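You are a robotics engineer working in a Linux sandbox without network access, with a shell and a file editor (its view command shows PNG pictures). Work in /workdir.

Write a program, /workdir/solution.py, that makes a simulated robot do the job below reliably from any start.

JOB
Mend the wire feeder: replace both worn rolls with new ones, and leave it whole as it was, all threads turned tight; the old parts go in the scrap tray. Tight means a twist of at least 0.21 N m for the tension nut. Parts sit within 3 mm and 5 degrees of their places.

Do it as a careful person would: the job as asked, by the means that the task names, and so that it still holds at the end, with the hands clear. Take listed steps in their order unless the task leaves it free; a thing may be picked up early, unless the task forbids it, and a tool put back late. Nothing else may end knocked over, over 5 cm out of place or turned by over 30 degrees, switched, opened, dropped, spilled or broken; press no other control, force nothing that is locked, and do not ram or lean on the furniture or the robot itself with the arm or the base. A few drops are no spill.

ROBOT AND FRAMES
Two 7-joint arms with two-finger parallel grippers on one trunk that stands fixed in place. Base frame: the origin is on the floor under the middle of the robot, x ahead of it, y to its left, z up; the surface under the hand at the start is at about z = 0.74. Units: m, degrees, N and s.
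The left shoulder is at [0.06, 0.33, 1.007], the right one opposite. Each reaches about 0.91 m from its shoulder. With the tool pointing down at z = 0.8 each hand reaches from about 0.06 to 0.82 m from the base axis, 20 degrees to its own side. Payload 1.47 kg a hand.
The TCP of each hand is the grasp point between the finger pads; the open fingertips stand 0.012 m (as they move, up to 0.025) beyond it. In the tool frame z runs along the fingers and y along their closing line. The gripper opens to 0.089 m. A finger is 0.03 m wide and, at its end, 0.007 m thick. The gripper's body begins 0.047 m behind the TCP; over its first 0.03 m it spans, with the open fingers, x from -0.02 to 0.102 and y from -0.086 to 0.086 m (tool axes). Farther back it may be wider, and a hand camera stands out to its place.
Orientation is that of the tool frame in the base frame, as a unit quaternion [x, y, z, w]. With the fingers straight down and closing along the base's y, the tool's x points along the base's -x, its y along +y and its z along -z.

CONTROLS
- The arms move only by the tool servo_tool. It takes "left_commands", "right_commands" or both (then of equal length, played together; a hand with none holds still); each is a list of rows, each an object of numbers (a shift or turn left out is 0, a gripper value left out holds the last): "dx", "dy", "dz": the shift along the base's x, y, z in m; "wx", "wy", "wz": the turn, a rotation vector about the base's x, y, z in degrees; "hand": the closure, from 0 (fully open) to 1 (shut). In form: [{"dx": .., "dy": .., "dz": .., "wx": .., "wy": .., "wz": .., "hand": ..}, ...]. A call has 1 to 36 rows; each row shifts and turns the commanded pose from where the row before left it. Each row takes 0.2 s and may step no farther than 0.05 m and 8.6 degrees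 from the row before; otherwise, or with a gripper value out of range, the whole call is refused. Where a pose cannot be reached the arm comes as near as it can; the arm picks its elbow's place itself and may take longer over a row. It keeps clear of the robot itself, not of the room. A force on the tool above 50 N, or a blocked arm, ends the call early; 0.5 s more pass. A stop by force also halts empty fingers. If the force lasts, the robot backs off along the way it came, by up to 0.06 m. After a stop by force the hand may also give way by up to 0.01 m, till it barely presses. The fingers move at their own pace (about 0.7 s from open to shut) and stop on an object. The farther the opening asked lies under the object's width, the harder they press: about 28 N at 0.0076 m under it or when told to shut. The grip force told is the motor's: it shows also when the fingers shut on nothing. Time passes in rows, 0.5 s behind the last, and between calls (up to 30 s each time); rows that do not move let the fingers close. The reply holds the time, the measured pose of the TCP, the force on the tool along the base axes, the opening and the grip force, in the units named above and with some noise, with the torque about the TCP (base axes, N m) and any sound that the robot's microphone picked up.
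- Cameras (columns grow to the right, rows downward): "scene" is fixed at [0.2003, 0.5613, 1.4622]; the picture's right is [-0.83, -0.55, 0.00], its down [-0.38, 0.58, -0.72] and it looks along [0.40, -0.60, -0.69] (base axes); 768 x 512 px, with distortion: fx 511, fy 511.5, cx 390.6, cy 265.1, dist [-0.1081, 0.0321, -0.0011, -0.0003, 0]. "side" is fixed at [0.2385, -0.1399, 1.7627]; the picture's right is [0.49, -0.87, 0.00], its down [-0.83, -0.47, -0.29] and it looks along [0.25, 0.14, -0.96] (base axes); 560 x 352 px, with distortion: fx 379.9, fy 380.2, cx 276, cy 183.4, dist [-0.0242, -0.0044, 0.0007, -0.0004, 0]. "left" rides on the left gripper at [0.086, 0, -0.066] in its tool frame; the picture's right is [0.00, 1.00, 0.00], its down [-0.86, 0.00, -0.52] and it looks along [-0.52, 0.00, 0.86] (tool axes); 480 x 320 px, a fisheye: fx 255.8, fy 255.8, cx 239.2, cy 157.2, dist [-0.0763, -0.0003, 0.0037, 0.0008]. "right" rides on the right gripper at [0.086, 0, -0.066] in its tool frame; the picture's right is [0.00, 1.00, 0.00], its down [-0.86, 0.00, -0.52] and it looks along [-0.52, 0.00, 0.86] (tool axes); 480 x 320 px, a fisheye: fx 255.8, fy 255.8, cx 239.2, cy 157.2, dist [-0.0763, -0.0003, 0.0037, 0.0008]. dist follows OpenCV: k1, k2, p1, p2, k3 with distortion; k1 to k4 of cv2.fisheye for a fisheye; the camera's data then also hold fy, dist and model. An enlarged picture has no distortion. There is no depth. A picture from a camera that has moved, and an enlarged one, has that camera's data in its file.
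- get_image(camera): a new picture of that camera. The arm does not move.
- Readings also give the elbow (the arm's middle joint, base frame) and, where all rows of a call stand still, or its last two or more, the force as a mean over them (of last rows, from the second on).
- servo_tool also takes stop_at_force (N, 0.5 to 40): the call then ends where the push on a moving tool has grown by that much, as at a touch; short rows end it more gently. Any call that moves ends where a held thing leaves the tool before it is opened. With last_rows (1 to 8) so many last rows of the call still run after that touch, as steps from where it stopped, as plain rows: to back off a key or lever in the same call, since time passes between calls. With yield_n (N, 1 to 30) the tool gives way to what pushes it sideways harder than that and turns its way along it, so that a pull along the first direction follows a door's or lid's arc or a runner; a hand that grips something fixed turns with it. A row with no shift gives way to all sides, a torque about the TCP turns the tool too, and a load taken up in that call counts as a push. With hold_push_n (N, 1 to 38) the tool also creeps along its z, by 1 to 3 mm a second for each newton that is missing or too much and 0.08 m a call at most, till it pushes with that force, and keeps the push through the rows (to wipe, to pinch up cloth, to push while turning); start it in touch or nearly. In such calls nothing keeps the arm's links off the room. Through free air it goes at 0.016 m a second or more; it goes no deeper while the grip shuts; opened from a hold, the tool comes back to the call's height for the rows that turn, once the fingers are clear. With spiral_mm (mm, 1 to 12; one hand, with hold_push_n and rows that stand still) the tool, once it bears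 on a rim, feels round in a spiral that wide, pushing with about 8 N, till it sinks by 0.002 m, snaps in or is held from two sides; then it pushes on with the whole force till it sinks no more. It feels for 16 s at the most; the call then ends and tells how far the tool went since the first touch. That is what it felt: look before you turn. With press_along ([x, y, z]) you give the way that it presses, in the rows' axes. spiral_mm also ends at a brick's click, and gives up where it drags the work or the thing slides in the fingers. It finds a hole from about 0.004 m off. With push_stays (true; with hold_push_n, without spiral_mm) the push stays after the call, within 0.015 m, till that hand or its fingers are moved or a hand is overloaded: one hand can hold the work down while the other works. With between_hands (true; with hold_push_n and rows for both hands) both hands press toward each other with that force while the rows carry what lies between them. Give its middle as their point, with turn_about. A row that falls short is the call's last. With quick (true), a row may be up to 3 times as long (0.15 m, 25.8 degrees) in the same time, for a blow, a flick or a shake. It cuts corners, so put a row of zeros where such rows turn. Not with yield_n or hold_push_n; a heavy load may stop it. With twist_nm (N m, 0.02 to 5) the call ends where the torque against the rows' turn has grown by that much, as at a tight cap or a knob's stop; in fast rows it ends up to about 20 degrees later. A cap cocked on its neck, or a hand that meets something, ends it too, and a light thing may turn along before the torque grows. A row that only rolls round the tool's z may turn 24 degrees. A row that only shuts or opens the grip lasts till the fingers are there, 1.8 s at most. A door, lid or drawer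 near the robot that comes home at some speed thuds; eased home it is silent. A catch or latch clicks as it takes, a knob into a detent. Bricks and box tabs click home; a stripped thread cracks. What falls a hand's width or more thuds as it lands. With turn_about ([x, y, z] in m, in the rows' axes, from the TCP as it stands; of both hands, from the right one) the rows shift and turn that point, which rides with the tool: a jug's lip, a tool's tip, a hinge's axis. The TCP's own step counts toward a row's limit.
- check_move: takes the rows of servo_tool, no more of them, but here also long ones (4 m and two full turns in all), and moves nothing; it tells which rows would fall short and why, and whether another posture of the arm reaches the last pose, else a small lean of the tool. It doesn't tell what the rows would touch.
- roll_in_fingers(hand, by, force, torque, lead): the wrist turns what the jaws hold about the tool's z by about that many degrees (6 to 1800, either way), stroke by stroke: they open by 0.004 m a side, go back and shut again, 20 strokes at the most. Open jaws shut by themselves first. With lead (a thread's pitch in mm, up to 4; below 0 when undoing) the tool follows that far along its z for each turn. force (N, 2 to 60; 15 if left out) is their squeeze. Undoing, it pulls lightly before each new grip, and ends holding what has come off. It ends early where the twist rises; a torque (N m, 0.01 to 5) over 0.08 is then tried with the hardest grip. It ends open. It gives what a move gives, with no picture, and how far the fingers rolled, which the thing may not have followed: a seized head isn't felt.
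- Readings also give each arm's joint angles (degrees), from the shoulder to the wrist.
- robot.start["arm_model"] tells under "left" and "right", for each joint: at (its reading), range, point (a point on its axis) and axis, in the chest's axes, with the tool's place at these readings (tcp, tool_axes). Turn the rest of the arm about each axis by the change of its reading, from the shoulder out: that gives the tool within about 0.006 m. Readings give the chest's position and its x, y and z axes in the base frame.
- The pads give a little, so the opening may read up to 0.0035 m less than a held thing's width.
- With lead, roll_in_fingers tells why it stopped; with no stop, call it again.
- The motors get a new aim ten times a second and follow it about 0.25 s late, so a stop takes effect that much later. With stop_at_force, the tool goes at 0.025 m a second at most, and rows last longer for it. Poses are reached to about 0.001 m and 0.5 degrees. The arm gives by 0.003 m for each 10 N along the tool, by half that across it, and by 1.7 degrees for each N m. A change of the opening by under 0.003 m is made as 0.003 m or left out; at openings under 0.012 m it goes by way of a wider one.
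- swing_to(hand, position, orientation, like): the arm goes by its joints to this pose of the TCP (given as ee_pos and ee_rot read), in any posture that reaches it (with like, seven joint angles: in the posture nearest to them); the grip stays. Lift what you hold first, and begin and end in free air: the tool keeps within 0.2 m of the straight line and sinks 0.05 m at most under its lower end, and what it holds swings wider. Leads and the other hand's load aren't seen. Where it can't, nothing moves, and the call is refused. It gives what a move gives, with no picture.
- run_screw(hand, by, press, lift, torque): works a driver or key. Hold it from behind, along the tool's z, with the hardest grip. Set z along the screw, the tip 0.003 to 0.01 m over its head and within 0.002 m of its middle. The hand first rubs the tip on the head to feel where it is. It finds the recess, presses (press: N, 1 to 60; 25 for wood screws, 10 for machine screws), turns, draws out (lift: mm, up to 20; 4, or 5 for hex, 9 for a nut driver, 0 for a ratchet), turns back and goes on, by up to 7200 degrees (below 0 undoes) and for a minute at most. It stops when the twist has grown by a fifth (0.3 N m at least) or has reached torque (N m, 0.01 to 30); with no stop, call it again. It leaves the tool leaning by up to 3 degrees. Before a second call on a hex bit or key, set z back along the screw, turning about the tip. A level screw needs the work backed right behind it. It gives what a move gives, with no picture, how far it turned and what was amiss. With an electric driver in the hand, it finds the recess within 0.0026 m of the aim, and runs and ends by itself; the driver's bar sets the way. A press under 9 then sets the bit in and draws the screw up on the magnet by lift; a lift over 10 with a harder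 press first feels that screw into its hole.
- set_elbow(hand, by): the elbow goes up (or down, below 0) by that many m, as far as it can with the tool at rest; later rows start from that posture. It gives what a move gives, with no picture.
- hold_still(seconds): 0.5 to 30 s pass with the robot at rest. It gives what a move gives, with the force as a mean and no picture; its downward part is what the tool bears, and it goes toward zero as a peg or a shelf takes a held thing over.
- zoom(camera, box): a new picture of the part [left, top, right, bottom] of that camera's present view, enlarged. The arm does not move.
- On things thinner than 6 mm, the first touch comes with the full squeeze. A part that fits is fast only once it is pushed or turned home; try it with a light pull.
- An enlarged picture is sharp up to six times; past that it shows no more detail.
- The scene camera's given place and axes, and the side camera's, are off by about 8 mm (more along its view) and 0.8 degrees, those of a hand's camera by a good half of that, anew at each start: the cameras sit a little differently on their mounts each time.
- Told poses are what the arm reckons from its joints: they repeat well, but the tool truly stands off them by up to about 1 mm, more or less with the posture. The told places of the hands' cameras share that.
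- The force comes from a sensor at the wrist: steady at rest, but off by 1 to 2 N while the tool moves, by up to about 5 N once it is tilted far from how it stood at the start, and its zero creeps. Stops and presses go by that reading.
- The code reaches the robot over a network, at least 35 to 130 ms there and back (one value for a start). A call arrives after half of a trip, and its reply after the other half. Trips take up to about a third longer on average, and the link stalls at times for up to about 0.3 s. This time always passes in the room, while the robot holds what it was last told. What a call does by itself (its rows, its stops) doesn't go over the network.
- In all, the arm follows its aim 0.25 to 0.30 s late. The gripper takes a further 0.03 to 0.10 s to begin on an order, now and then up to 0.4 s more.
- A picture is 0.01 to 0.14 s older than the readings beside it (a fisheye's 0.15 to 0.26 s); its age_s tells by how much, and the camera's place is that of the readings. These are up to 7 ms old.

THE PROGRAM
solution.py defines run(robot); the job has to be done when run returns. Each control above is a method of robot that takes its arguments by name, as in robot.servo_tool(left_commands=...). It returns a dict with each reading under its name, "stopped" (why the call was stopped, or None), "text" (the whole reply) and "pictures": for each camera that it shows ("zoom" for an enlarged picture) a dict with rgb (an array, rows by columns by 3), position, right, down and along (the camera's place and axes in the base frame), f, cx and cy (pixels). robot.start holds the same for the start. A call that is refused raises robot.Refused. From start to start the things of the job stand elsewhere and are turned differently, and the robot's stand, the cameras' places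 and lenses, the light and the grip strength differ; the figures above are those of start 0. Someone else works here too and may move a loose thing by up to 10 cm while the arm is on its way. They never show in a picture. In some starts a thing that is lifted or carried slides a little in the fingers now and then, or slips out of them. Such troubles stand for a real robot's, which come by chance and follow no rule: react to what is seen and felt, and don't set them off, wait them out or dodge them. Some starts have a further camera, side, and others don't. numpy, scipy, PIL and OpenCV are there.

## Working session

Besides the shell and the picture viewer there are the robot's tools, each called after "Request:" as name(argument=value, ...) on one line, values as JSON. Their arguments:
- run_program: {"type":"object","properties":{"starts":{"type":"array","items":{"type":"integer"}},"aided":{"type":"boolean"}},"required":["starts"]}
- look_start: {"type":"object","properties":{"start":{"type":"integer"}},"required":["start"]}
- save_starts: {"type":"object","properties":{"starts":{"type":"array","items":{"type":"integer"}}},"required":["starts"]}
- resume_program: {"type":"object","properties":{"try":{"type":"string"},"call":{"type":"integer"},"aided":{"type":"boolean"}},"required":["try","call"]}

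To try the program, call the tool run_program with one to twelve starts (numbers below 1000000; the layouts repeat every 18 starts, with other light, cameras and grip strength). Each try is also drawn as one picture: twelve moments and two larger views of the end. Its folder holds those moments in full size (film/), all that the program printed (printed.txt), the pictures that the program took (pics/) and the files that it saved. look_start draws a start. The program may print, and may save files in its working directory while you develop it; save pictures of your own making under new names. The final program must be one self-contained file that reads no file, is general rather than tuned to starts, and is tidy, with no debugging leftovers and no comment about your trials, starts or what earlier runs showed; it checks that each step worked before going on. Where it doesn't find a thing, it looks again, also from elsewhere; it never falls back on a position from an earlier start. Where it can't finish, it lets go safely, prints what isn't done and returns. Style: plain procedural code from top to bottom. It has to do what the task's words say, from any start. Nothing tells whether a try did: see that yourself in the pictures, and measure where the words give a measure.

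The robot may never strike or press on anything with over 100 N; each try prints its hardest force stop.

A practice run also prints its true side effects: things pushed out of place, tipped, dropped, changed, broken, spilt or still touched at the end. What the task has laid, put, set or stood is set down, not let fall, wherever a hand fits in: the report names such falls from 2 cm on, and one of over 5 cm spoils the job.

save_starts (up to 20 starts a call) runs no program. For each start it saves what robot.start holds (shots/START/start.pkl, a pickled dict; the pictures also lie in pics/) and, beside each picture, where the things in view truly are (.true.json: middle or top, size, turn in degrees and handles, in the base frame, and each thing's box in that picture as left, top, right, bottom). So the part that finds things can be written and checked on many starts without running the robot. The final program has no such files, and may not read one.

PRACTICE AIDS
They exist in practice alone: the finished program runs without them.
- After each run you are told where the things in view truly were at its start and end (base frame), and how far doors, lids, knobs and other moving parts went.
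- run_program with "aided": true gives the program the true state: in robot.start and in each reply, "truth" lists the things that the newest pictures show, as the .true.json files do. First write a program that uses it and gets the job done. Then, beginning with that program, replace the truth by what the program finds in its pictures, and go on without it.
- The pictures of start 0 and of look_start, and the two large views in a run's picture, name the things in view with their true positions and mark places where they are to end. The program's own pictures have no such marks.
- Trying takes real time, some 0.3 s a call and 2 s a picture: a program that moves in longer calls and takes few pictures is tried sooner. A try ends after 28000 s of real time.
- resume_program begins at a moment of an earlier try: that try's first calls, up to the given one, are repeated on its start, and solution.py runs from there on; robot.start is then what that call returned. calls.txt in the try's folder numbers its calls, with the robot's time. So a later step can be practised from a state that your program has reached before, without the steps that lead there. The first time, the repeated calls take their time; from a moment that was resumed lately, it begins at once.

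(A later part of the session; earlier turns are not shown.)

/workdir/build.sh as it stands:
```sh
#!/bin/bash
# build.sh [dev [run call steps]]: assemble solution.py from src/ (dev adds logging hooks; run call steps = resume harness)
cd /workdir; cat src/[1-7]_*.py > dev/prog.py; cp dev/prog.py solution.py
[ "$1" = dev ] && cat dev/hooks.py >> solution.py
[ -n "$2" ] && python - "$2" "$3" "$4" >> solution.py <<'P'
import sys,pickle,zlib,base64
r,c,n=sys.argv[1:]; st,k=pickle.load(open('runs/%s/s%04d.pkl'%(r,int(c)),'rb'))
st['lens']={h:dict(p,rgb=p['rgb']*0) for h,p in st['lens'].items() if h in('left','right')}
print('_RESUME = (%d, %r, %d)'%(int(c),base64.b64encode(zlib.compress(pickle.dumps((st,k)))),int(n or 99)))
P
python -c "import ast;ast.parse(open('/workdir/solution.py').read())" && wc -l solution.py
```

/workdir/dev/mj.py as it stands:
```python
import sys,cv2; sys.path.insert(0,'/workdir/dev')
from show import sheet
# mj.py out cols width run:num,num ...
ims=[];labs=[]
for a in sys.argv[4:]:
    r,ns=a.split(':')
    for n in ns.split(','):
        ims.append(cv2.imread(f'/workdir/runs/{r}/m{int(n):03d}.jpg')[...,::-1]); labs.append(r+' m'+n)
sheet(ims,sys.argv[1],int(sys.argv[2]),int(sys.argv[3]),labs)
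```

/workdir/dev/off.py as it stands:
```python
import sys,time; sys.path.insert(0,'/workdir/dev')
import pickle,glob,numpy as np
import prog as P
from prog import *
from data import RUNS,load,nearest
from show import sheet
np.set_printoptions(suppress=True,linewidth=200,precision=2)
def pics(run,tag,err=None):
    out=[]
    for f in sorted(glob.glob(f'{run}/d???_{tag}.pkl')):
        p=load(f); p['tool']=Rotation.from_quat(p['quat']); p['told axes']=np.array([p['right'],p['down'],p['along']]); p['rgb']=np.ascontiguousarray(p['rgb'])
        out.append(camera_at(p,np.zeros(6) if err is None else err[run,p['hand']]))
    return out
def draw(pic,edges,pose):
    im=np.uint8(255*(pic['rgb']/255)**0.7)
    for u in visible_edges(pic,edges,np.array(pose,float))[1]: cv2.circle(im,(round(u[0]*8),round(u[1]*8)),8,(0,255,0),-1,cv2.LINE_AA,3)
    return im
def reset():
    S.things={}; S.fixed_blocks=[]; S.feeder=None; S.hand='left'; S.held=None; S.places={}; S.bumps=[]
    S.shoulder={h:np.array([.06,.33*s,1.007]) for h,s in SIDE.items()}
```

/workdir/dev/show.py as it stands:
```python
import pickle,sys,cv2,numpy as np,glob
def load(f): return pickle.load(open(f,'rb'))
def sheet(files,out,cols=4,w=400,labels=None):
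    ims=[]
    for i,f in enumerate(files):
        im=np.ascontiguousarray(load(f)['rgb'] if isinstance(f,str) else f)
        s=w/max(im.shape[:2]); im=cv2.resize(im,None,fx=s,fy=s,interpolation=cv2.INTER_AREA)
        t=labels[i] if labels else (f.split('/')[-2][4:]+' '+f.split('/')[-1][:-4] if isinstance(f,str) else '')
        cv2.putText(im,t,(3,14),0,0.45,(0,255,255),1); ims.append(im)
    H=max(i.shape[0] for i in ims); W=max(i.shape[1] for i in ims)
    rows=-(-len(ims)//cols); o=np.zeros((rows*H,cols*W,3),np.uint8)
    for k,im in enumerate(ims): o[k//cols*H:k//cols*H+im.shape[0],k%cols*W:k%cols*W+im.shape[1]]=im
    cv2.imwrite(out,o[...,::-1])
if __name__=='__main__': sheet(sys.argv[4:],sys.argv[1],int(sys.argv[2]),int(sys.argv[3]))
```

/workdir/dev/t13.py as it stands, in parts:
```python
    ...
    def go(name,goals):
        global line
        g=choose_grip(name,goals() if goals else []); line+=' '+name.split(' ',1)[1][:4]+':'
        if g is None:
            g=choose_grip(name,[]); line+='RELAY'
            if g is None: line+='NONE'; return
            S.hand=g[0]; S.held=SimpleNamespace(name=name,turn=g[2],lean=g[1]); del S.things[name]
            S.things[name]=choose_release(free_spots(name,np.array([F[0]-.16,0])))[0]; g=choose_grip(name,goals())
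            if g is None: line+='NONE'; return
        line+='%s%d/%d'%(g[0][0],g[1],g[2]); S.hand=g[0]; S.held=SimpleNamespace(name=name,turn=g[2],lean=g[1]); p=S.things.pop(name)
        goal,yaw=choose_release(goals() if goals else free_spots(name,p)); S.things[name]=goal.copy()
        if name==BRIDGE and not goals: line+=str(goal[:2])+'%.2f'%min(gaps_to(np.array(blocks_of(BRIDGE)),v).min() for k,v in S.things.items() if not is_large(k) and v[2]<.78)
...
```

```bash
cd /workdir && cat dev/hooks.py && cat dev/slips.py && cat dev/t18.py && sed -i 's/S.held=SimpleNamespace(name=name,turn=g\[2\],lean=g\[1\])/S.held=SimpleNamespace(name=name,turn=g[2],lean=g[1],period=kind_of(name).period or 15,width=kind_of(name).width)/g' dev/t13.py && ./build.sh dev && cd dev && timeout 550 python t13.py
```

```text
# ======== development hooks (not in the final program)
import pickle as _pk, time as _time, sys as _sys
_RESUME = None
_LOG = open("log.txt", "w")
_N = [0]
def _log(*a):
    _LOG.write("%.0f " % S.now["time"] + " ".join(np.array2string(np.asarray(x), precision=4, suppress_small=True, max_line_width=200) if isinstance(x, (np.ndarray, np.floating)) else str(x) for x in a) + "\n"); _LOG.flush()
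def _wrap(name, show=lambda *a, **k: (), after=lambda r, *a, **k: ()):
    f = globals()[name]
    def g(*a, **k):
        if show: _log(">", name, *show(*a, **k))
        try: r = f(*a, **k)
        except Mishap as e:
            _log("!", name, e); raise
        if after: _log("<", name, *after(r, *a, **k))
        return r
    globals()[name] = g
_measure = measure
def measure(name, guess, spread=0.003, pic=None):
    pic, pose, q = _measure(name, guess, spread, pic)
    _N[0] += 1
    if pic is not None:
        im = np.uint8(255 * (pic["rgb"] / 255) ** 0.75)
        for u in visible_edges(pic, edges_in_view(pic, name, guess) if has_tumbled(guess) else kind_of(name).edges, pose)[1]: cv2.circle(im, (round(u[0] * 8), round(u[1] * 8)), 7, (0, 255, 0) if q >= 1 else (255, 0, 255), -1, cv2.LINE_AA, 3)
        cv2.imwrite("m%03d.jpg" % _N[0], im[..., ::-1])
        _pk.dump(dict(pic=pic, name=name, guess=guess, spread=spread, pose=pose, q=q, held=S.held and S.held.name, hand=S.hand), open("m%03d.pkl" % _N[0], "wb"))
    _log("  m%03d" % _N[0], name, "q%.2f" % q, pose, "d", np.round((pose - guess) * [1e3, 1e3, 1e3, 1, 1, 1], 1))
    return pic, pose, q
_call = call
_CALLS = [0]; _STEP = [0]
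def call(control, **k):
    _CALLS[0] += 1
    if control == "swing_to" and abs(S.now[S.hand + "_joint angles"][2]) > 20: _log("  drift", S.now[S.hand + "_joint angles"], tcp(S.hand))
    try: r = _call(control, **k)
    except Mishap as e:
        _log("  SLIP", _CALLS[0], tcp(S.hand), gap(S.hand)); raise
    except S.robot.Refused as e:
        _log("  refused", control, str(e)[:150], k.get("position")); raise
    heard = [l for l in r["text"].split("\n") if "heard" in l]
    if r.get("stopped") or heard: _log("  call", _CALLS[0], (r.get("stopped") or "")[:60], heard, tcp(S.hand), force(S.hand))
    return r
def _state(): return {k: v for k, v in vars(S).items() if k not in ("robot", "now")}
def _mark(step, name=None):
    _pk.dump((_state(), _STEP[0]), open("s%04d.pkl" % _CALLS[0], "wb"))
    _STEP[0] += 1
    return "=====", step.__name__, name, "call", _CALLS[0]
_wrap("persist", _mark, None)
_move = move
def move(point, yaw=None, lean=None, step=0.04, stop_at=None):
    r = _move(point, yaw, lean, step, stop_at)
    if _sys._getframe(1).f_code.co_name == "lower_feeling" and not stop_at: _log("    feel", tcp(S.hand), force(S.hand))
    return r
_wrap("take", lambda *a: a, lambda r, *a: (r, S.held and S.held.offset, gap(S.hand)))
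_wrap("search", lambda *a: a, lambda r, n: (r, S.things.get(n)))
_wrap("calibrate", None, lambda r, n: (S.hand, r, S.camera_error[S.hand]))
_wrap("check_grip", None, lambda r: (S.held.offset, round(S.held.turn, 2), gap(S.hand)))
_wrap("let_go", lambda p: (S.held.name, p, "tcp", tcp(S.hand), "held at", held_pose()), None)
_wrap("slide_on", None, lambda r, n, rest: (n, held_pose() - S.places[n]))
_wrap("note_leaflet", None, lambda r, p: (np.array(S.fixed_blocks[len(FEEDER_BLOCKS):][:1]),))
_wrap("recover", lambda *a: a, None)
_roll = roll
def roll(by, to, rows=9, **k):
    r = _roll(by, to, rows, **k)
    if rows == 1 or not r: _log("  roll", by, S.now[S.hand + "_torque"][2], tcp(S.hand))
    return r
_run = run
def run(robot):
    t0 = _time.process_time()
    try:
        if _RESUME:
            state, k = _pk.loads(__import__("zlib").decompress(__import__("base64").b64decode(_RESUME[1])))
            vars(S).update(state); S.robot, S.now = robot, robot.start; _CALLS[0] = _RESUME[0]; _STEP[0] = k
            for step, name, _ in STEPS[k:k + _RESUME[2]]: persist(step, name)
        else: _run(robot)
    finally:
        _log("END cpu %.0f" % (_time.process_time() - t0), "calls", _CALLS[0], "bias", S.bias)
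        _pk.dump({k: v for k, v in vars(S).items() if k not in ("robot", "now")}, open("state.pkl", "wb"))
_wrap("choose_righting", None, lambda r, n: (r, S.things[n]))
_wrap("drag_clear", lambda n: (n, S.things[n]), None)
import sys,glob,re
for f in sorted(sum([glob.glob(f'/workdir/runs/{r}_start*/log.txt') for r in sys.argv[1:]],[])):
    L=open(f).read().split('\n')
    for i,l in enumerate(L):
        if '> recover' in l:
            prev=[x for x in L[max(0,i-4):i] if 'drift' not in x][-2:]
            nxt=[x for x in L[i:] if '< search' in x or 'let_go' in x][:1]
            print(f.split('/')[-2][4:],'|',' | '.join(re.sub(r'\s+',' ',x)[:95] for x in prev+[l]+nxt))
import sys,re,glob,collections,numpy as np
C=collections.defaultdict(list);Q=collections.defaultdict(list)
for f in sorted(sum([glob.glob(f'/workdir/runs/{r}_start*/log.txt') for r in sys.argv[1:]],[])):
    L=open(f).read().split('\n'); step=None; last=None; ctx=''
    for l in L:
        if '=====' in l:
            if step and last is not None and step[0] in('fit_roll','fit_cap','fit_bridge','start_nut','tighten'): C[step[0]].append(last)
            step=l.split('===== ')[1].split(' '); last=None; ctx=''
        if '> search' in l: ctx='search'
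        if '< search' in l: ctx=''
        m=re.search(r'm(\d+) (?:left |right )?(.*) q([\d.]+) \[(.*)\] d \[(.*)\]',l)
        if m:
            last=np.r_[float(m[3]),np.array(m[5].split(),float)[:3]]
            if not ctx and step[0]!='survey': Q[m[2]].append((float(m[3]),f.split('/')[-2]+':'+m[1]))
for k,v in C.items():
    v=np.array(v); print(k,len(v),'q',np.percentile(v[:,0],[0,5,50]).round(2),'xy',np.percentile(np.hypot(v[:,1],v[:,2]),[50,90,100]).round(1),'z',np.percentile(v[:,3],[0,5,50,95,100]).round(1))
for k,v in Q.items():
    v.sort(); print(k,len(v),np.percentile([x[0] for x in v],[5,10,50]).round(2),[x for x in v if 0.7<x[0]<1.3][:14])
1474 solution.py
_start0 nut:l0/90 nut:r0/90 brid:r0/0[ 0.34 -0.47]0.23 cap:r0/90 cap:r0/90 worn:r0/90 worn:r0/90 new :r0/150 new :l0/30 cap:l0/15 cap:l0/0 brid:r0/0 nut:l0/45 nut:r0/75 4
_start1 nut:l0/90 nut:r0/90 brid:l10/0[0.48 0.47]0.18 cap:l0/90 cap:l-10/180 worn:r-10/255 worn:r0/90 new :l0/150 new :l0/90 cap:l0/30 cap:l0/0 brid:l10/0 nut:l0/210 nut:r0/75 3
_start2 nut:l0/90 nut:l0/270 brid:l0/0[0.33 0.19]0.13 cap:l0/90 cap:l0/90 worn:r0/90 worn:r0/90 new :l0/30 new :l0/30 cap:l0/30 cap:r0/0 brid:r0/0 nut:r0/225 nut:r0/240 4
_start3 nut:l0/90 nut:l0/90 brid:l0/0[0.34 0.14]0.09 cap:l0/90 cap:l0/90 worn:r0/270 worn:r0/90 new :l0/30 new :l0/90 cap:l0/0 cap:l0/45 brid:l0/0 nut:l0/45 nut:r0/75 3
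_start4 nut:l0/90 nut:l0/90 brid:l0/0[0.33 0.19]0.14 cap:l0/90 cap:l0/90 worn:r0/270 worn:r0/90 new :l0/30 new :l0/30 cap:l0/45 cap:l0/0 brid:l0/0 nut:l0/45 nut:l0/0 4
_start5 nut:l0/90 nut:l0/90 brid:l0/0[0.34 0.46]0.17 cap:l0/90 cap:l0/90 worn:r0/270 worn:r0/90 new :l0/30 new :l0/90 cap:l0/15 cap:l0/0 brid:l0/0 nut:l0/15 nut:r0/75 4
_start6 nut:l0/270 nut:r0/90 brid:r10/0[ 0.48 -0.38]0.12 cap:l0/90 cap:r0/90 worn:r-10/270 worn:r-10/270 new :l0/30 new :l-10/45 cap:l0/15 cap:r0/90 brid:r10/0 nut:l0/15 nut:r0/60 3
_start7 nut:l0/90 nut:l0/90 brid:l0/0[0.43 0.47]0.19 cap:l0/90 cap:l0/90 worn:r0/270 worn:r0/90 new :l0/30 new :l0/90 cap:l0/15 cap:l0/0 brid:l0/0 nut:l0/30 nut:r0/75 3
_start8 nut:l0/270 nut:r0/90 brid:r0/0[0.31 0.04]0.14 cap:r0/90 cap:r0/90 worn:r0/270 worn:r0/90 new :l0/90 new :l0/30 cap:r0/60 cap:r0/45 brid:r0/0 nut:r0/150 nut:r0/75 4
_start9 nut:l0/90 nut:l0/90 brid:l0/0[0.38 0.19]0.14 cap:l0/90 cap:l0/90 worn:r0/270 worn:r0/90 new :l0/30 new :l0/30 cap:l0/0 cap:l0/0 brid:l0/0 nut:l0/45 nut:l0/0 3
start10 nut:l0/90 nut:l0/90 brid:l0/0[0.38 0.46]0.16 cap:l0/90 cap:l0/90 worn:l0/90 worn:r0/90 new :l0/270 new :l0/150 cap:l0/15 cap:l0/0 brid:l0/0 nut:l0/30 nut:l0/0 4
start11 nut:l0/90 nut:l0/90 brid:l0/0[0.35 0.49]0.14 cap:l0/90 cap:l0/90 worn:r0/270 worn:r0/90 new :l0/150 new :l0/30 cap:l0/15 cap:l0/0 brid:l0/0 nut:l0/15 nut:l0/0 5
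start12 nut:l0/270 nut:r0/90 brid:r10/0[ 0.46 -0.46]0.28 cap:l0/90 cap:r0/90 worn:r-10/270 worn:r0/90 new :l0/90 new :l-10/90 cap:l0/15 cap:r0/90 brid:r10/0 nut:l0/15 nut:r0/75 4
start13 nut:l0/90 nut:l0/90 brid:l0/0[0.33 0.46]0.16 cap:l0/90 cap:l0/90 worn:r0/270 worn:r0/90 new :l0/30 new :l0/30 cap:l0/0 cap:l0/0 brid:l0/0 nut:l0/15 nut:l0/0 6
start14 nut:l0/90 nut:l0/90 brid:l0/0[0.51 0.49]0.14 cap:l0/90 cap:l0/90 worn:l0/270 worn:r0/90 new :l0/270 new :l0/210 cap:l0/15 cap:l0/15 brid:l0/0 nut:l0/45 nut:r0/75 5
start15 nut:l0/270 nut:r0/90 brid:r0/0[0.33 0.06]0.14 cap:r0/90 cap:r0/90 worn:r0/270 worn:r0/90 new :l0/30 new :r0/30 cap:r0/75 cap:r0/45 brid:r0/0 nut:r0/225 nut:r0/45 6
start16 nut:l0/90 nut:r0/90 brid:r0/0[ 0.45 -0.46]0.16 cap:r0/90 cap:r0/90 worn:r0/270 worn:r0/90 new :r0/90 new :r0/30 cap:r0/345 cap:r0/75 brid:r0/0 nut:l0/45 nut:r0/60 5
start17 nut:l0/90 nut:r0/90 brid:r0/0[ 0.34 -0.47]0.23 cap:r0/90 cap:r0/90 worn:r0/90 worn:r0/90 new :l0/270 new :l0/30 cap:l0/0 cap:l0/0 brid:r0/0 nut:l0/45 nut:r0/75 6
```

Request:
run_program(starts=[200,201,202,203,204,205,206,207,208,209,210,211])

```text
start 200: the program ran to its end; ended at 1688 s after 1243 calls; force stops 0; side effects: none; picture: runs/033_start200/film.png
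truly, at the start (base frame, m): new roll middle [0.635, 0.097, 0.747], turned 113.0 degrees; new roll middle [0.369, -0.045, 0.747], turned -113.0 degrees; pressure bridge middle [0.531, -0.05, 0.821], turned -90.0 degrees; roll cap middle [0.515, -0.01, 0.817], turned -90.0 degrees; roll cap middle [0.515, -0.09, 0.817], turned -90.0 degrees; tension nut middle [0.507, 0.042, 0.844], turned -90.0 degrees; tension nut middle [0.507, -0.142, 0.844], turned -90.0 degrees; worn roll middle [0.515, -0.01, 0.801], turned -90.0 degrees; worn roll middle [0.515, -0.09, 0.801], turned -90.0 degrees; scrap top [0.544, -0.349, 0.744], turned -80.0 degrees; scrap tray middle [0.544, -0.349, 0.757], turned -80.0 degrees
truly, at the end (base frame, m): new roll middle [0.515, -0.09, 0.801], turned -30.0 degrees; new roll middle [0.515, -0.01, 0.801], turned -150.0 degrees; pressure bridge middle [0.531, -0.05, 0.821], turned -90.0 degrees; roll cap middle [0.515, -0.01, 0.817], turned 91.0 degrees; roll cap middle [0.515, -0.09, 0.817], turned -60.0 degrees; tension nut middle [0.507, 0.042, 0.844], turned -74.0 degrees; tension nut middle [0.507, -0.142, 0.844], turned 173.0 degrees; worn roll middle [0.537, -0.322, 0.751], turned -20.0 degrees; worn roll middle [0.55, -0.382, 0.751], turned -80.0 degrees; scrap top [0.544, -0.349, 0.744], turned -80.0 degrees; scrap tray middle [0.544, -0.349, 0.757], turned -80.0 degrees
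Trying again: the left worn roll slipped out of the fingers.
Trying again: the left worn roll slipped out of the fingers.
Trying again: the left cap isn't where it was.
Trying again: the pressure bridge slipped out of the fingers.
Both rolls are replaced, the feeder is whole and its nuts are tight.

start 201: the program ran to its end; ended at 1389 s after 991 calls; force stops 0; side effects: none; picture: runs/033_start201/film.png
truly, at the start (base frame, m): new roll middle [0.557, 0.308, 0.747], turned 132.0 degrees; new roll middle [0.465, 0.123, 0.747], turned -134.0 degrees; pressure bridge middle [0.581, 0.0, 0.821], turned -90.0 degrees; roll cap middle [0.565, 0.04, 0.817], turned -90.0 degrees; roll cap middle [0.565, -0.04, 0.817], turned -90.0 degrees; tension nut middle [0.557, 0.092, 0.844], turned -90.0 degrees; tension nut middle [0.557, -0.092, 0.844], turned -90.0 degrees; worn roll middle [0.565, 0.04, 0.801], turned -90.0 degrees; worn roll middle [0.565, -0.04, 0.801], turned -90.0 degrees; scrap top [0.609, -0.242, 0.744], turned -117.0 degrees; scrap tray middle [0.609, -0.242, 0.757], turned -117.0 degrees
truly, at the end (base frame, m): new roll middle [0.565, -0.04, 0.801], turned -90.0 degrees; new roll middle [0.565, 0.04, 0.801], turned 150.0 degrees; pressure bridge middle [0.581, 0.0, 0.821], turned -90.0 degrees; roll cap middle [0.565, 0.04, 0.817], turned 15.0 degrees; roll cap middle [0.565, -0.04, 0.817], turned 90.0 degrees; tension nut middle [0.557, 0.092, 0.844], turned 70.0 degrees; tension nut middle [0.557, -0.092, 0.844], turned 168.0 degrees; worn roll middle [0.592, -0.269, 0.751], turned 63.0 degrees; worn roll middle [0.62, -0.217, 0.751], turned 63.0 degrees; scrap top [0.609, -0.242, 0.744], turned -117.0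 degrees
Both rolls are replaced, the feeder is whole and its nuts are tight.

start 202: the program ran to its end; ended at 889 s after 723 calls; force stops 0; side effects: none; picture: runs/033_start202/film.png
truly, at the start (base frame, m): new roll middle [0.649, 0.323, 0.747], turned -13.0 degrees; new roll middle [0.533, 0.384, 0.747], turned 6.0 degrees; pressure bridge middle [0.531, 0.05, 0.821], turned -90.0 degrees; roll cap middle [0.515, 0.09, 0.817], turned -90.0 degrees; roll cap middle [0.515, 0.01, 0.817], turned -90.0 degrees; tension nut middle [0.507, 0.142, 0.844], turned -90.0 degrees; tension nut middle [0.507, -0.042, 0.844], turned -90.0 degrees; worn roll middle [0.515, 0.09, 0.801], turned -90.0 degrees; worn roll middle [0.515, 0.01, 0.801], turned -90.0 degrees; scrap top [0.595, -0.201, 0.744], turned -82.0 degrees; scrap tray middle [0.595, -0.201, 0.757], turned -82.0 degrees
truly, at the end (base frame, m): new roll middle [0.649, 0.323, 0.747], turned -13.0 degrees; new roll middle [0.533, 0.384, 0.747], turned 6.0 degrees; pressure bridge middle [0.411, -0.29, 0.775], turned -115.0 degrees; roll cap middle [0.391, 0.09, 0.748], turned -90.0 degrees; roll cap middle [0.332, 0.011, 0.748], turned -60.0 degrees; tension nut middle [0.512, 0.25, 0.749], turned -159.0 degrees; tension nut middle [0.391, -0.05, 0.749], turned -101.0 degrees; worn roll middle [0.521, 0.09, 0.815], turned -94.0 degrees; worn roll middle [0.515, 0.01, 0.801], turned -90.0 degrees; scrap top [0.595, -0.201, 0.744], turned -82.0 degrees
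Trying again: the left worn roll slipped out of the fingers.
Trying again: there is no room to get at the left worn roll.
Trying again: there is no room to get at the left worn roll.
Trying again: there is no room to get at the left worn roll.
Trying again: there is no room to get at the left worn roll.
Trying again: there is no room to get at the left worn roll.
Stopped: the step failed again and again. Not done: put the left worn roll in the scrap tray; put the right worn roll in the scrap tray; fit the left new roll; fit the right new roll; push the left cap home; push the right cap home; put the bridge back; put the left nut back; put the right nut back; tighten the left nut; tighten the right nut; see that the left worn roll lies in the tray; see that the right worn roll lies in the tray.

start 203: the program ran to its end; ended at 1464 s after 1061 calls; force stops 0; side effects: none; picture: runs/033_start203/film.png
truly, at the start (base frame, m): new roll middle [0.522, 0.265, 0.747], turned -171.0 degrees; new roll middle [0.674, 0.135, 0.747], turned -163.0 degrees; pressure bridge middle [0.581, 0.0, 0.821], turned -90.0 degrees; roll cap middle [0.565, 0.04, 0.817], turned -90.0 degrees; roll cap middle [0.565, -0.04, 0.817], turned -90.0 degrees; tension nut middle [0.557, 0.092, 0.844], turned -90.0 degrees; tension nut middle [0.557, -0.092, 0.844], turned -90.0 degrees; worn roll middle [0.565, 0.04, 0.801], turned -90.0 degrees; worn roll middle [0.565, -0.04, 0.801], turned -90.0 degrees; scrap top [0.546, -0.282, 0.744], turned -65.0 degrees; scrap tray middle [0.546, -0.282, 0.757], turned -65.0 degrees
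truly, at the end (base frame, m): new roll middle [0.565, 0.04, 0.801], turned 30.0 degrees; new roll middle [0.565, -0.04, 0.801], turned 90.0 degrees; pressure bridge middle [0.581, 0.0, 0.821], turned -90.0 degrees; roll cap middle [0.565, 0.04, 0.817], turned 72.0 degrees; roll cap middle [0.565, -0.04, 0.817], turned -75.0 degrees; tension nut middle [0.557, 0.092, 0.844], turned -11.0 degrees; tension nut middle [0.557, -0.092, 0.844], turned 78.0 degrees; worn roll middle [0.533, -0.254, 0.751], turned -69.0 degrees; worn roll middle [0.558, -0.31, 0.751], turned -62.0 degrees; scrap top [0.546, -0.282, 0.744], turned -65.0 degrees; scrap tray middle [0.546, -0.282, 0.757], turned -65.0 degrees
Both rolls are replaced, the feeder is whole and its nuts are tight.

start 204: the program ran to its end; ended at 1443 s after 1043 calls; force stops 0; side effects: none; picture: runs/033_start204/film.png
truly, at the start (base frame, m): new roll middle [0.546, -0.096, 0.747], turned -6.0 degrees; new roll middle [0.597, 0.15, 0.747], turned -35.0 degrees; pressure bridge middle [0.681, 0.0, 0.821], turned -90.0 degrees; roll cap middle [0.665, 0.04, 0.817], turned -90.0 degrees; roll cap middle [0.665, -0.04, 0.817], turned -90.0 degrees; tension nut middle [0.657, 0.092, 0.844], turned -90.0 degrees; tension nut middle [0.657, -0.092, 0.844], turned -90.0 degrees; worn roll middle [0.665, 0.04, 0.801], turned -90.0 degrees; worn roll middle [0.665, -0.04, 0.801], turned -90.0 degrees; scrap top [0.774, -0.271, 0.744], turned -69.0 degrees
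truly, at the end (base frame, m): new roll middle [0.665, 0.04, 0.801], turned -150.0 degrees; new roll middle [0.665, -0.04, 0.801], turned -30.0 degrees; pressure bridge middle [0.681, 0.0, 0.821], turned -90.0 degrees; roll cap middle [0.665, 0.04, 0.817], turned 30.0 degrees; roll cap middle [0.665, -0.04, 0.817], turned 0.0 degrees; tension nut middle [0.657, 0.092, 0.844], turned -123.0 degrees; tension nut middle [0.657, -0.092, 0.844], turned 98.0 degrees; worn roll middle [0.762, -0.243, 0.751], turned 111.0 degrees; worn roll middle [0.783, -0.299, 0.751], turned 111.0 degrees; scrap top [0.774, -0.271, 0.744], turned -69.0 degrees
Both rolls are replaced, the feeder is whole and its nuts are tight.

start 205: the program ran to its end; ended at 1466 s after 992 calls; force stops 0; side effects: none; picture: runs/033_start205/film.png
truly, at the start (base frame, m): new roll middle [0.662, 0.389, 0.747], turned -57.0 degrees; new roll middle [0.626, 0.269, 0.747], turned -134.0 degrees; pressure bridge middle [0.631, 0.05, 0.821], turned -90.0 degrees; roll cap middle [0.615, 0.09, 0.817], turned -90.0 degrees; roll cap middle [0.615, 0.01, 0.817], turned -90.0 degrees; tension nut middle [0.607, 0.142, 0.844], turned -90.0 degrees; tension nut middle [0.607, -0.042, 0.844], turned -90.0 degrees; worn roll middle [0.615, 0.09, 0.801], turned -90.0 degrees; worn roll middle [0.615, 0.01, 0.801], turned -90.0 degrees; scrap top [0.723, -0.207, 0.744], turned -121.0 degrees
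truly, at the end (base frame, m): new roll middle [0.615, 0.01, 0.801], turned 150.0 degrees; new roll middle [0.615, 0.09, 0.801], turned -89.0 degrees; pressure bridge middle [0.631, 0.05, 0.821], turned -90.0 degrees; roll cap middle [0.615, 0.09, 0.817], turned -30.0 degrees; roll cap middle [0.615, 0.01, 0.817], turned 0.0 degrees; tension nut middle [0.607, 0.142, 0.844], turned 98.0 degrees; tension nut middle [0.607, -0.042, 0.844], turned 128.0 degrees; worn roll middle [0.704, -0.233, 0.751], turned -121.0 degrees; worn roll middle [0.735, -0.181, 0.751], turned 59.0 degrees; scrap top [0.723, -0.207, 0.744], turned -121.0 degrees
Both rolls are replaced, the feeder is whole and its nuts are tight.

start 206: the program ran to its end; ended at 1403 s after 1037 calls; force stops 0; side effects: none; picture: runs/033_start206/film.png
truly, at the start (base frame, m): new roll middle [0.584, 0.122, 0.747], turned -117.0 degrees; new roll middle [0.554, 0.205, 0.747], turned -29.0 degrees; pressure bridge middle [0.531, -0.1, 0.821], turned -90.0 degrees; roll cap middle [0.515, -0.06, 0.817], turned -90.0 degrees; roll cap middle [0.515, -0.14, 0.817], turned -90.0 degrees; tension nut middle [0.507, -0.008, 0.844], turned -90.0 degrees; tension nut middle [0.507, -0.192, 0.844], turned -90.0 degrees; worn roll middle [0.515, -0.06, 0.801], turned -90.0 degrees; worn roll middle [0.515, -0.14, 0.801], turned -90.0 degrees; scrap top [0.568, -0.323, 0.744], turned -79.0 degrees
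truly, at the end (base frame, m): new roll middle [0.515, -0.14, 0.801], turned 90.0 degrees; new roll middle [0.515, -0.06, 0.801], turned -150.0 degrees; pressure bridge middle [0.531, -0.1, 0.821], turned -90.0 degrees; roll cap middle [0.515, -0.06, 0.817], turned 0.0 degrees; roll cap middle [0.515, -0.14, 0.817], turned 0.0 degrees; tension nut middle [0.507, -0.008, 0.844], turned 162.0 degrees; tension nut middle [0.507, -0.192, 0.844], turned -112.0 degrees; worn roll middle [0.56, -0.294, 0.751], turned -80.0 degrees; worn roll middle [0.571, -0.353, 0.751], turned -79.0 degrees; scrap top [0.568, -0.323, 0.744], turned -79.0 degrees; scrap tray middle [0.568, -0.323, 0.757], turned -79.0 degrees
Both rolls are replaced, the feeder is whole and its nuts are tight.

start 207: the program ran to its end; ended at 1500 s after 1021 calls; force stops 0; side effects: none; picture: runs/033_start207/film.png
truly, at the start (base frame, m): new roll middle [0.516, 0.338, 0.747], turned -178.0 degrees; new roll middle [0.652, 0.286, 0.747], turned 25.0 degrees; pressure bridge middle [0.581, 0.05, 0.821], turned -90.0 degrees; tension nut middle [0.557, 0.142, 0.844], turned -90.0 degrees; tension nut middle [0.557, -0.042, 0.844], turned -90.0 degrees; worn roll middle [0.565, 0.09, 0.801], turned -90.0 degrees; worn roll middle [0.565, 0.01, 0.801], turned -90.0 degrees; scrap top [0.659, -0.199, 0.744], turned -101.0 degrees
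truly, at the end (base frame, m): new roll middle [0.565, 0.09, 0.801], turned 30.0 degrees; new roll middle [0.565, 0.01, 0.801], turned 30.0 degrees; pressure bridge middle [0.581, 0.05, 0.821], turned -90.0 degrees; roll cap middle [0.565, 0.09, 0.817], turned 0.0 degrees; roll cap middle [0.565, 0.01, 0.817], turned 90.0 degrees; tension nut middle [0.557, 0.142, 0.844], turned 68.0 degrees; tension nut middle [0.557, -0.042, 0.844], turned -112.0 degrees; worn roll middle [0.653, -0.23, 0.751], turned 79.0 degrees; worn roll middle [0.664, -0.172, 0.751], turned 80.0 degrees; scrap top [0.659, -0.199, 0.744], turned -101.0 degrees
Both rolls are replaced, the feeder is whole and its nuts are tight.

start 208: the program ran to its end; ended at 1391 s after 992 calls; force stops 0; side effects: none; picture: runs/033_start208/film.png
truly, at the start (base frame, m): new roll middle [0.673, 0.035, 0.747], turned 159.0 degrees; new roll middle [0.576, 0.318, 0.747], turned -159.0 degrees; pressure bridge middle [0.581, 0.1, 0.821], turned -90.0 degrees; roll cap middle [0.565, 0.14, 0.817], turned -90.0 degrees; roll cap middle [0.565, 0.06, 0.817], turned -90.0 degrees; tension nut middle [0.557, 0.192, 0.844], turned -90.0 degrees; tension nut middle [0.557, 0.008, 0.844], turned -90.0 degrees; worn roll middle [0.565, 0.14, 0.801], turned -90.0 degrees; worn roll middle [0.565, 0.06, 0.801], turned -90.0 degrees; scrap top [0.552, -0.16, 0.744], turned -57.0 degrees; scrap tray middle [0.552, -0.16, 0.757], turned -57.0 degrees
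truly, at the end (base frame, m): new roll middle [0.565, 0.14, 0.801], turned -90.0 degrees; new roll middle [0.565, 0.06, 0.801], turned -150.0 degrees; pressure bridge middle [0.581, 0.1, 0.821], turned -90.0 degrees; roll cap middle [0.565, 0.14, 0.817], turned 14.0 degrees; roll cap middle [0.565, 0.06, 0.817], turned 11.0 degrees; tension nut middle [0.557, 0.192, 0.844], turned -104.0 degrees; tension nut middle [0.557, 0.008, 0.844], turned 155.0 degrees; worn roll middle [0.535, -0.137, 0.751], turned 119.0 degrees; worn roll middle [0.565, -0.185, 0.751], turned -53.0 degrees; scrap top [0.552, -0.16, 0.744], turned -57.0 degrees
Both rolls are replaced, the feeder is whole and its nuts are tight.

start 209: the program ran to its end; ended at 1438 s after 991 calls; force stops 0; side effects: none; picture: runs/033_start209/film.png
truly, at the start (base frame, m): new roll middle [0.658, 0.341, 0.747], turned 51.0 degrees; new roll middle [0.433, 0.252, 0.747], turned 137.0 degrees; pressure bridge middle [0.531, 0.05, 0.821], turned -90.0 degrees; roll cap middle [0.515, 0.09, 0.817], turned -90.0 degrees; roll cap middle [0.515, 0.01, 0.817], turned -90.0 degrees; tension nut middle [0.507, 0.142, 0.844], turned -90.0 degrees; tension nut middle [0.507, -0.042, 0.844], turned -90.0 degrees; worn roll middle [0.515, 0.09, 0.801], turned -90.0 degrees; worn roll middle [0.515, 0.01, 0.801], turned -90.0 degrees; scrap top [0.515, -0.233, 0.744], turned -112.0 degrees; scrap tray middle [0.515, -0.233, 0.757], turned -112.0 degrees
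truly, at the end (base frame, m): new roll middle [0.515, 0.01, 0.801], turned 30.0 degrees; new roll middle [0.515, 0.09, 0.801], turned -30.0 degrees; pressure bridge middle [0.531, 0.05, 0.821], turned -90.0 degrees; roll cap middle [0.515, 0.09, 0.817], turned -15.0 degrees; roll cap middle [0.515, 0.01, 0.817], turned 0.0 degrees; tension nut middle [0.507, 0.142, 0.844], turned 141.0 degrees; tension nut middle [0.507, -0.042, 0.844], turned 158.0 degrees; worn roll middle [0.502, -0.261, 0.751], turned 68.0 degrees; worn roll middle [0.526, -0.206, 0.751], turned 68.0 degrees; scrap top [0.515, -0.233, 0.744], turned -112.0 degrees; scrap tray middle [0.515, -0.233, 0.757], turned -112.0 degrees
Both rolls are replaced, the feeder is whole and its nuts are tight.

start 210: the program ran to its end; ended at 1508 s after 1012 calls; force stops 0; side effects: none; picture: runs/033_start210/film.png
truly, at the start (base frame, m): new roll middle [0.674, 0.251, 0.747], turned -110.0 degrees; new roll middle [0.703, 0.334, 0.747], turned -4.0 degrees; pressure bridge middle [0.681, 0.0, 0.821], turned -90.0 degrees; roll cap middle [0.665, 0.04, 0.817], turned -90.0 degrees; roll cap middle [0.665, -0.04, 0.817], turned -90.0 degrees; tension nut middle [0.657, 0.092, 0.844], turned -90.0 degrees; tension nut middle [0.657, -0.092, 0.844], turned -90.0 degrees; worn roll middle [0.665, 0.04, 0.801], turned -90.0 degrees; worn roll middle [0.665, -0.04, 0.801], turned -90.0 degrees; scrap top [0.592, -0.217, 0.744], turned -60.0 degrees; scrap tray middle [0.592, -0.217, 0.757], turned -60.0 degrees
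truly, at the end (base frame, m): new roll middle [0.665, 0.04, 0.801], turned 90.0 degrees; new roll middle [0.665, -0.04, 0.801], turned -90.0 degrees; pressure bridge middle [0.681, 0.0, 0.821], turned -90.0 degrees; roll cap middle [0.665, 0.04, 0.817], turned 0.0 degrees; roll cap middle [0.665, -0.04, 0.817], turned 0.0 degrees; tension nut middle [0.657, 0.092, 0.844], turned 76.0 degrees; tension nut middle [0.657, -0.092, 0.844], turned -127.0 degrees; worn roll middle [0.574, -0.191, 0.751], turned 121.0 degrees; worn roll middle [0.604, -0.243, 0.751], turned -59.0 degrees; scrap top [0.592, -0.217, 0.744], turned -60.0 degrees
Both rolls are replaced, the feeder is whole and its nuts are tight.

start 211: the program ran to its end; ended at 1408 s after 1015 calls; force stops 0; side effects: none; picture: runs/033_start211/film.png
truly, at the start (base frame, m): new roll middle [0.512, 0.291, 0.747], turned -28.0 degrees; new roll middle [0.484, 0.174, 0.747], turned -179.0 degrees; pressure bridge middle [0.531, 0.0, 0.821], turned -90.0 degrees; tension nut middle [0.507, 0.092, 0.844], turned -90.0 degrees; tension nut middle [0.507, -0.092, 0.844], turned -90.0 degrees; worn roll middle [0.515, 0.04, 0.801], turned -90.0 degrees; worn roll middle [0.515, -0.04, 0.801], turned -90.0 degrees; scrap top [0.502, -0.281, 0.744], turned -94.0 degrees; scrap tray middle [0.502, -0.281, 0.757], turned -94.0 degrees
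truly, at the end (base frame, m): new roll middle [0.515, -0.04, 0.801], turned -30.0 degrees; new roll middle [0.515, 0.04, 0.801], turned 150.0 degrees; pressure bridge middle [0.531, 0.0, 0.821], turned -90.0 degrees; roll cap middle [0.515, 0.04, 0.817], turned 0.0 degrees; roll cap middle [0.515, -0.04, 0.817], turned 0.0 degrees; tension nut middle [0.507, 0.092, 0.844], turned 160.0 degrees; tension nut middle [0.507, -0.092, 0.844], turned -144.0 degrees; worn roll middle [0.499, -0.312, 0.751], turned 86.0 degrees; worn roll middle [0.506, -0.253, 0.751], turned 86.0 degrees; scrap top [0.502, -0.281, 0.744], turned -94.0 degrees; scrap tray middle [0.502, -0.281, 0.757], turned -94.0 degrees
Both rolls are replaced, the feeder is whole and its nuts are tight.
```

```bash
cd /workdir && grep -n "scrap left" runs/033_start202/log.txt | head -2; awk '/===== scrap left/{f=1} f' runs/033_start202/log.txt | cut -c1-190 | head -70; python dev/slips.py 033; python dev/t18.py 033
```

```text
105:577 > persist ===== scrap left worn roll call 427
577 > persist ===== scrap left worn roll call 427
577 > take left worn roll right 0 270
585   m064 left worn roll q1.57 [ 0.515   0.0903  0.8089 -0.1035  0.      0.    ] d [0.1 0.3 0.9 0.1 0.  0. ]
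591   m065 left worn roll q1.27 [ 0.5148  0.0904  0.8089 -0.509   0.      0.    ] d [-0.1  0.7  0.9 -0.4  0.   0. ]
601 < take True [ 0.0002 -0.      0.0138] 0.0399
602   SLIP 447 [0.5151 0.0892 0.906 ] 0.0099
602 > recover left worn roll
606 > search left worn roll
610   drift [8.3, -44.4, -31.5, 137.7, -21.5, 82.7, -82.7] [ 0.3    -0.5008  1.0292]
620   m066 left worn roll q0.00 [0.6157 0.0932 0.8082 8.9598 0.     0.    ] d [0.1 0.8 0.2 9.  0.  0. ]
620   m067 left worn roll q0.29 [0.5232 0.0892 0.8068 3.9043 0.     0.    ] d [-5.4  1.3 -1.2  3.9  0.   0. ]
620   m068 left worn roll q0.00 [ 0.6071  0.0938  0.8176 -2.8056  0.      0.    ] d [-1.   1.3  1.6 -2.8  0.   0. ]
620   m069 left worn roll q0.37 [ 0.5226  0.0894  0.8169 -0.5641  0.      0.    ] d [-1.6  1.4  0.9 -0.6  0.   0. ]
620   m070 left worn roll q0.00 [0.6186 0.093  0.8049 6.2766 0.     0.    ] d [-0.  -0.9  0.9  6.3  0.   0. ]
620   m071 left worn roll q0.43 [ 0.5257  0.0908  0.8027 -1.7662  0.      0.    ] d [-4.4  2.9 -1.3 -1.8  0.   0. ]
620   m072 left worn roll q0.50 [ 0.4951  0.0222  0.8455 -2.0478  0.      0.    ] d [ 1.   0.3 -3.5 -2.   0.   0. ]
620   m073 left worn roll q0.45 [  0.491    0.089    0.8479 -15.6938   0.       0.    ] d [ -7.6  -1.9  -1.1 -15.7   0.    0. ]
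630   m074 left worn roll q0.00 [ 0.5138  0.1963  0.7601 -0.7316  0.     90.    ] d [-1.7 -0.1  0.  -2.3  0.   0. ]
630   m075 left worn roll q0.46 [ 0.5198  0.0959  0.809  -0.3788  0.      0.    ] d [-4.3  1.9  1.  -0.4  0.   0. ]
630   m076 left worn roll q0.00 [ 0.4125  0.0682  0.8074 -8.6413  0.      0.    ] d [-2.2  1.3 -0.6 -8.6  0.   0. ]
630   m077 left worn roll q0.43 [0.5205 0.0922 0.8168 4.5205 0.     0.    ] d [-3.7  1.3  0.8  4.5  0.   0. ]
630   m078 left worn roll q0.30 [  0.4166   0.0644   0.8159 -11.5862   0.       0.    ] d [ -1.1   0.5  -0.1 -11.6   0.    0. ]
630   m079 left worn roll q0.50 [  0.5233   0.0988   0.8041 -12.3801   0.       0.    ] d [ -0.8   1.9   0.1 -12.4   0.    0. ]
630   m080 left worn roll q0.00 [ 0.4108  0.0695  0.8042 -6.9236  0.      0.    ] d [-2.3  1.1  0.2 -6.9  0.   0. ]
630   m081 left worn roll q0.71 [0.5151 0.0013 0.8524 8.0363 0.     0.    ] d [-0.   0.3  3.4  8.   0.   0. ]
630   m082 left worn roll q0.36 [  0.5214   0.0742   0.8491 -12.0977   0.       0.    ] d [ -1.2  -0.3   0.1 -12.1   0.    0. ]
644   m083 left worn roll q0.67 [ 0.523   0.089   0.8174 -0.8035  0.      0.    ] d [ 3.4 -0.4  9.4 -0.8  0.   0. ]
644   m084 left worn roll q0.31 [  0.4311  -0.0294   0.8086 -10.1699   0.       0.    ] d [ -0.1  -3.3   0.6 -10.2   0.    0. ]
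644   m085 left worn roll q0.89 [ 0.5248  0.0892  0.8199 -2.4786  0.      0.    ] d [ 2.2 -0.2  3.9 -2.5  0.   0. ]
644   m086 left worn roll q0.23 [ 0.4385 -0.0248  0.8171 -8.0021  0.      0.    ] d [ 1.4 -1.7  1.1 -8.   0.   0. ]
644   m087 left worn roll q0.68 [ 0.5202  0.0894  0.807  -1.1799  0.      0.    ] d [ 2.1 -0.   3.  -1.2  0.   0. ]
644   m088 left worn roll q0.28 [ 0.4287 -0.0309  0.805  -3.7631  0.      0.    ] d [ 0.6 -3.3  1.  -3.8  0.   0. ]
644   m089 left worn roll q0.56 [0.5391 0.0905 0.8514 1.0629 0.     0.    ] d [-0.1 -0.5  2.4  1.1  0.   0. ]
644   m090 left worn roll q0.32 [0.5352 0.0236 0.8472 4.1425 0.     0.    ] d [ 0.6  0.2 -1.8  4.1  0.   0. ]
654   m091 left worn roll q0.00 [  0.6323   0.0946   0.76   183.3829   0.      90.    ] d [-0.   0.1  0.  -0.1  0.   0. ]
654   m092 left worn roll q0.46 [0.5204 0.0832 0.8095 1.1186 0.     0.    ] d [-0.7 -1.7  1.5  1.1  0.   0. ]
654   m093 left worn roll q0.28 [ 0.4111 -0.0101  0.8093 -9.688   0.      0.    ] d [ 2.5 -2.   1.3 -9.7  0.   0. ]
654   m094 left worn roll q0.50 [0.5208 0.0878 0.8199 5.1113 0.     0.    ] d [-0.3 -1.6  3.9  5.1  0.   0. ]
654   m095 left worn roll q0.31 [0.412  0.0003 0.8164 2.1289 0.     0.    ] d [0.4 0.9 0.4 2.1 0.  0. ]
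654   m096 left worn roll q0.37 [ 0.5198  0.0821  0.806  -8.7931  0.      0.    ] d [-1.3  0.2  2.  -8.8  0.   0. ]
654   m097 left worn roll q0.26 [ 0.4045 -0.0082  0.8052 -3.7027  0.      0.    ] d [-1.2 -1.7  1.2 -3.7  0.   0. ]
654   m098 left worn roll q0.46 [ 0.5141  0.0465  0.8515 15.4228  0.      0.    ] d [ 2.   0.6  2.5 15.4  0.   0. ]
654   m099 left worn roll q0.34 [0.5216 0.1028 0.8472 2.2085 0.     0.    ] d [ 0.4 -1.6 -1.8  2.2  0.   0. ]
673   m100 left worn roll q0.00 [  0.6402   0.0892   0.7595 271.1917   0.      90.    ] d [-11.5   0.2  -0.4   1.3   0.    0. ]
673   m101 left worn roll q0.00 [ 0.8317  0.0395  0.7548 -3.9943  0.      0.    ] d [ 0.6  0.4  0.8 -4.   0.   0. ]
673   m102 left worn roll q0.35 [ 0.5279  0.0891  0.8087 -7.4818  0.      0.    ] d [-1.9  1.9  0.7 -7.5  0.   0. ]
673   m103 left worn roll q0.00 [0.6163 0.0934 0.8083 3.9205 0.     0.    ] d [1.1 0.1 0.3 3.9 0.  0. ]
673   m104 left worn roll q0.42 [ 0.5237  0.0895  0.8156 -6.478   0.      0.    ] d [-1.6  2.2 -0.4 -6.5  0.   0. ]
673   m105 left worn roll q0.00 [0.6095 0.0937 0.8163 7.7138 0.     0.    ] d [0.3 0.5 0.3 7.7 0.  0. ]
673   m106 left worn roll q0.37 [ 0.5272  0.0887  0.8019 -4.2344  0.      0.    ] d [-4.   1.4 -2.1 -4.2  0.   0. ]
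673   m107 left worn roll q0.00 [0.6193 0.0935 0.8049 1.8291 0.     0.    ] d [-0.4  0.2  0.9  1.8  0.   0. ]
673   m108 left worn roll q0.51 [ 0.4918  0.0208  0.8478 -6.9166  0.      0.    ] d [-0.4  1.1 -1.2 -6.9  0.   0. ]
673   m109 left worn roll q0.00 [ 0.5812  0.0948  0.8485 -0.5226  0.      0.    ] d [ 0.4  1.5 -0.5 -0.5  0.   0. ]
683   m110 left worn roll q1.08 [  0.8024  -0.0595   0.7604 101.3038   0.      90.    ] d [ 0.1 -0.2  0.1  0.1  0.   0. ]
683 < search True [  0.8028  -0.0598   0.76   101.3038   0.      90.    ]
683 < choose_righting None [  0.8028  -0.0598   0.76   101.3038   0.      90.    ]
683 > drag_clear left worn roll [  0.8028  -0.0598   0.76   101.3038   0.      90.    ]
683 ! drag_clear there is no room to get at the left worn roll
683 ! recover there is no room to get at the left worn roll
683 > recover left worn roll
683 > search left worn roll
695   drift [13.6, 47.4, 20.7, 44.0, -14.9, 90.5, -97.4] [ 0.6749 -0.0747  1.0003]
697   m111 left worn roll q0.00 [  0.7934  -0.1696   0.7601 253.478    0.      90.    ] d [-1.7 -6.2  0.1  0.3  0.   0. ]
709   m112 left worn roll q0.81 [  0.7981  -0.1499   0.76   280.6721   0.      90.    ] d [-0.1 -0.2 -0.1 -0.8  0.   0. ]
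709   m113 left worn roll q0.30 [0.666  0.0624 0.8077 0.0691 0.     0.    ] d [-1.8 -0.9 -0.3  0.1  0.   0. ]
709   m114 left worn roll q0.25 [ 0.6704  0.0593  0.8154 -3.7226  0.      0.    ] d [ 2.6 -0.9 -0.6 -3.7  0.   0. ]
709   m115 left worn roll q0.00 [0.6619 0.068  0.8061 4.4498 0.     0.    ] d [-2.9  3.3  2.1  4.4  0.   0. ]
709   m116 left worn roll q0.00 [0.6519 0.0811 0.8024 1.1752 0.     0.    ] d [-0.9 -4.6 -1.6  1.2  0.   0. ]
709   m117 left worn roll q0.26 [0.6514 0.0469 0.8496 0.3645 0.     0.    ] d [-1.4  0.2  0.6  0.4  0.   0. ]
717   m118 left worn roll q0.36 [ 0.6489  0.0364  0.809  -6.2222  0.      0.    ] d [-3.9 -1.4  1.  -6.2  0.   0. ]
start200 | 609 SLIP 450 [ 0.5157 -0.0094 0.8374] 0.0082 | 609 ! take the left worn roll slipped out of the fingers | 609 > recover left worn roll | 621 < search True [ 0.5151 -0.009 0.808 -0.0745 0. 0. ]
start200 | 644 < take True [-0.0002 -0. 0.0131] 0.0402 | 645 SLIP 477 [ 0.5148 -0.0091 0.9046] 0.0066 | 645 > recover left worn roll | 654 < search True [ 0.4547 -0.0005 0.76 -10.4583 0. 90. ]
start200 | 1085 ! take the left cap isn't where it was | 1085 ! slide_on the left cap isn't where it was | 1085 > recover left cap | 1103 < search True [0.3016 0.0098 0.757 0. 0. 0. ]
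start200 | 1242 SLIP 924 [ 0.3293 -0.4692 0.8708] 0.0 | 1242 ! slide_on the pressure bridge slipped out of the fingers | 1242 > recover pressure bridge | 1254 < search True [ 0.3311 -0.4714 0.793 -0.7269 -0.3684 -0.8524]
start202 | 601 < take True [ 0.0002 -0. 0.0138] 0.0399 | 602 SLIP 447 [0.5151 0.0892 0.906 ] 0.0099 | 602 > recover left worn roll | 683 < search True [ 0.8028 -0.0598 0.76 101.3038 0. 90. ]
start202 | 683 ! drag_clear there is no room to get at the left worn roll | 683 ! recover there is no room to get at the left worn roll | 683 > recover left worn roll | 729 < search True [ 0.7996 -0.1394 0.76 97.0568 0. 90. ]
start202 | 729 ! drag_clear there is no room to get at the left worn roll | 729 ! recover there is no room to get at the left worn roll | 729 > recover left worn roll | 809 < search True [ 0.803 -0.0595 0.76 101.5696 0. 90. ]
start202 | 809 ! drag_clear there is no room to get at the left worn roll | 809 ! recover there is no room to get at the left worn roll | 809 > recover left worn roll | 849 < search True [ 0.7797 -0.0305 0.76 286.1069 0. 90. ]
start202 | 849 ! drag_clear there is no room to get at the left worn roll | 849 ! recover there is no room to get at the left worn roll | 849 > recover left worn roll | 874 < search True [ 0.7996 -0.1392 0.76 96.1957 0. 90. ]
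fit_roll 22 q [1.36 1.37 1.38] xy [0.5 0.9 1. ] z [0.2 0.2 0.5 0.8 0.9]
fit_cap 22 q [1.33 1.5  1.83] xy [0.7 1.1 1.5] z [-0.1  0.   0.6  1.   1.3]
start_nut 22 q [2.01 2.01 2.09] xy [0.3 0.6 0.8] z [-0.4 -0.4  0.1  0.5  0.6]
tighten 22 q [1.65 1.7  1.88] xy [0.4 0.5 0.7] z [-0.5 -0.5  0.   0.5  0.5]
pressure bridge 182 [0.   0.   1.39] [(0.74, '033_start202:004'), (0.74, '033_start204:002'), (0.79, '033_start207:002'), (0.79, '033_start210:002'), (0.85, '033_start205:002'), (0.86, '033_start200:002'), (0.86, '033_start203:002'), (0.88, '033_start201:002'), (0.89, '033_start211:002'), (0.9, '033_start208:002'), (0.9, '033_start209:002'), (0.92, '033_start202:002'), (1.0, '033_start206:002'), (1.01, '033_start204:001')]
nut 420 [1.57 1.65 1.94] [(1.02, '033_start203:050')]
cap 162 [1.33 1.37 1.6 ] [(1.14, '033_start203:060'), (1.28, '033_start211:063')]
worn roll 122 [1.27 1.42 1.75] [(0.87, '033_start200:068'), (1.12, '033_start211:071'), (1.14, '033_start203:071'), (1.21, '033_start208:061'), (1.25, '033_start205:073'), (1.27, '033_start202:065'), (1.27, '033_start209:066')]
scrap tray 66 [1.6  1.62 1.76] []
new roll 90 [1.33 1.34 1.39] [(1.25, '033_start211:078'), (1.27, '033_start208:074'), (1.29, '033_start203:078')]
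```

```bash
cd /workdir && python dev/mj.py /tmp/a.png 4 400 033_start202:67,69,77,83,85,87,94,110 && ls runs/033_start202/film
```

```text
00_0s.png
01_34s.png
02_69s.png
03_104s.png
04_151s.png
05_216s.png
06_301s.png
07_418s.png
08_575s.png
09_673s.png
10_785s.png
11_889s.png
```

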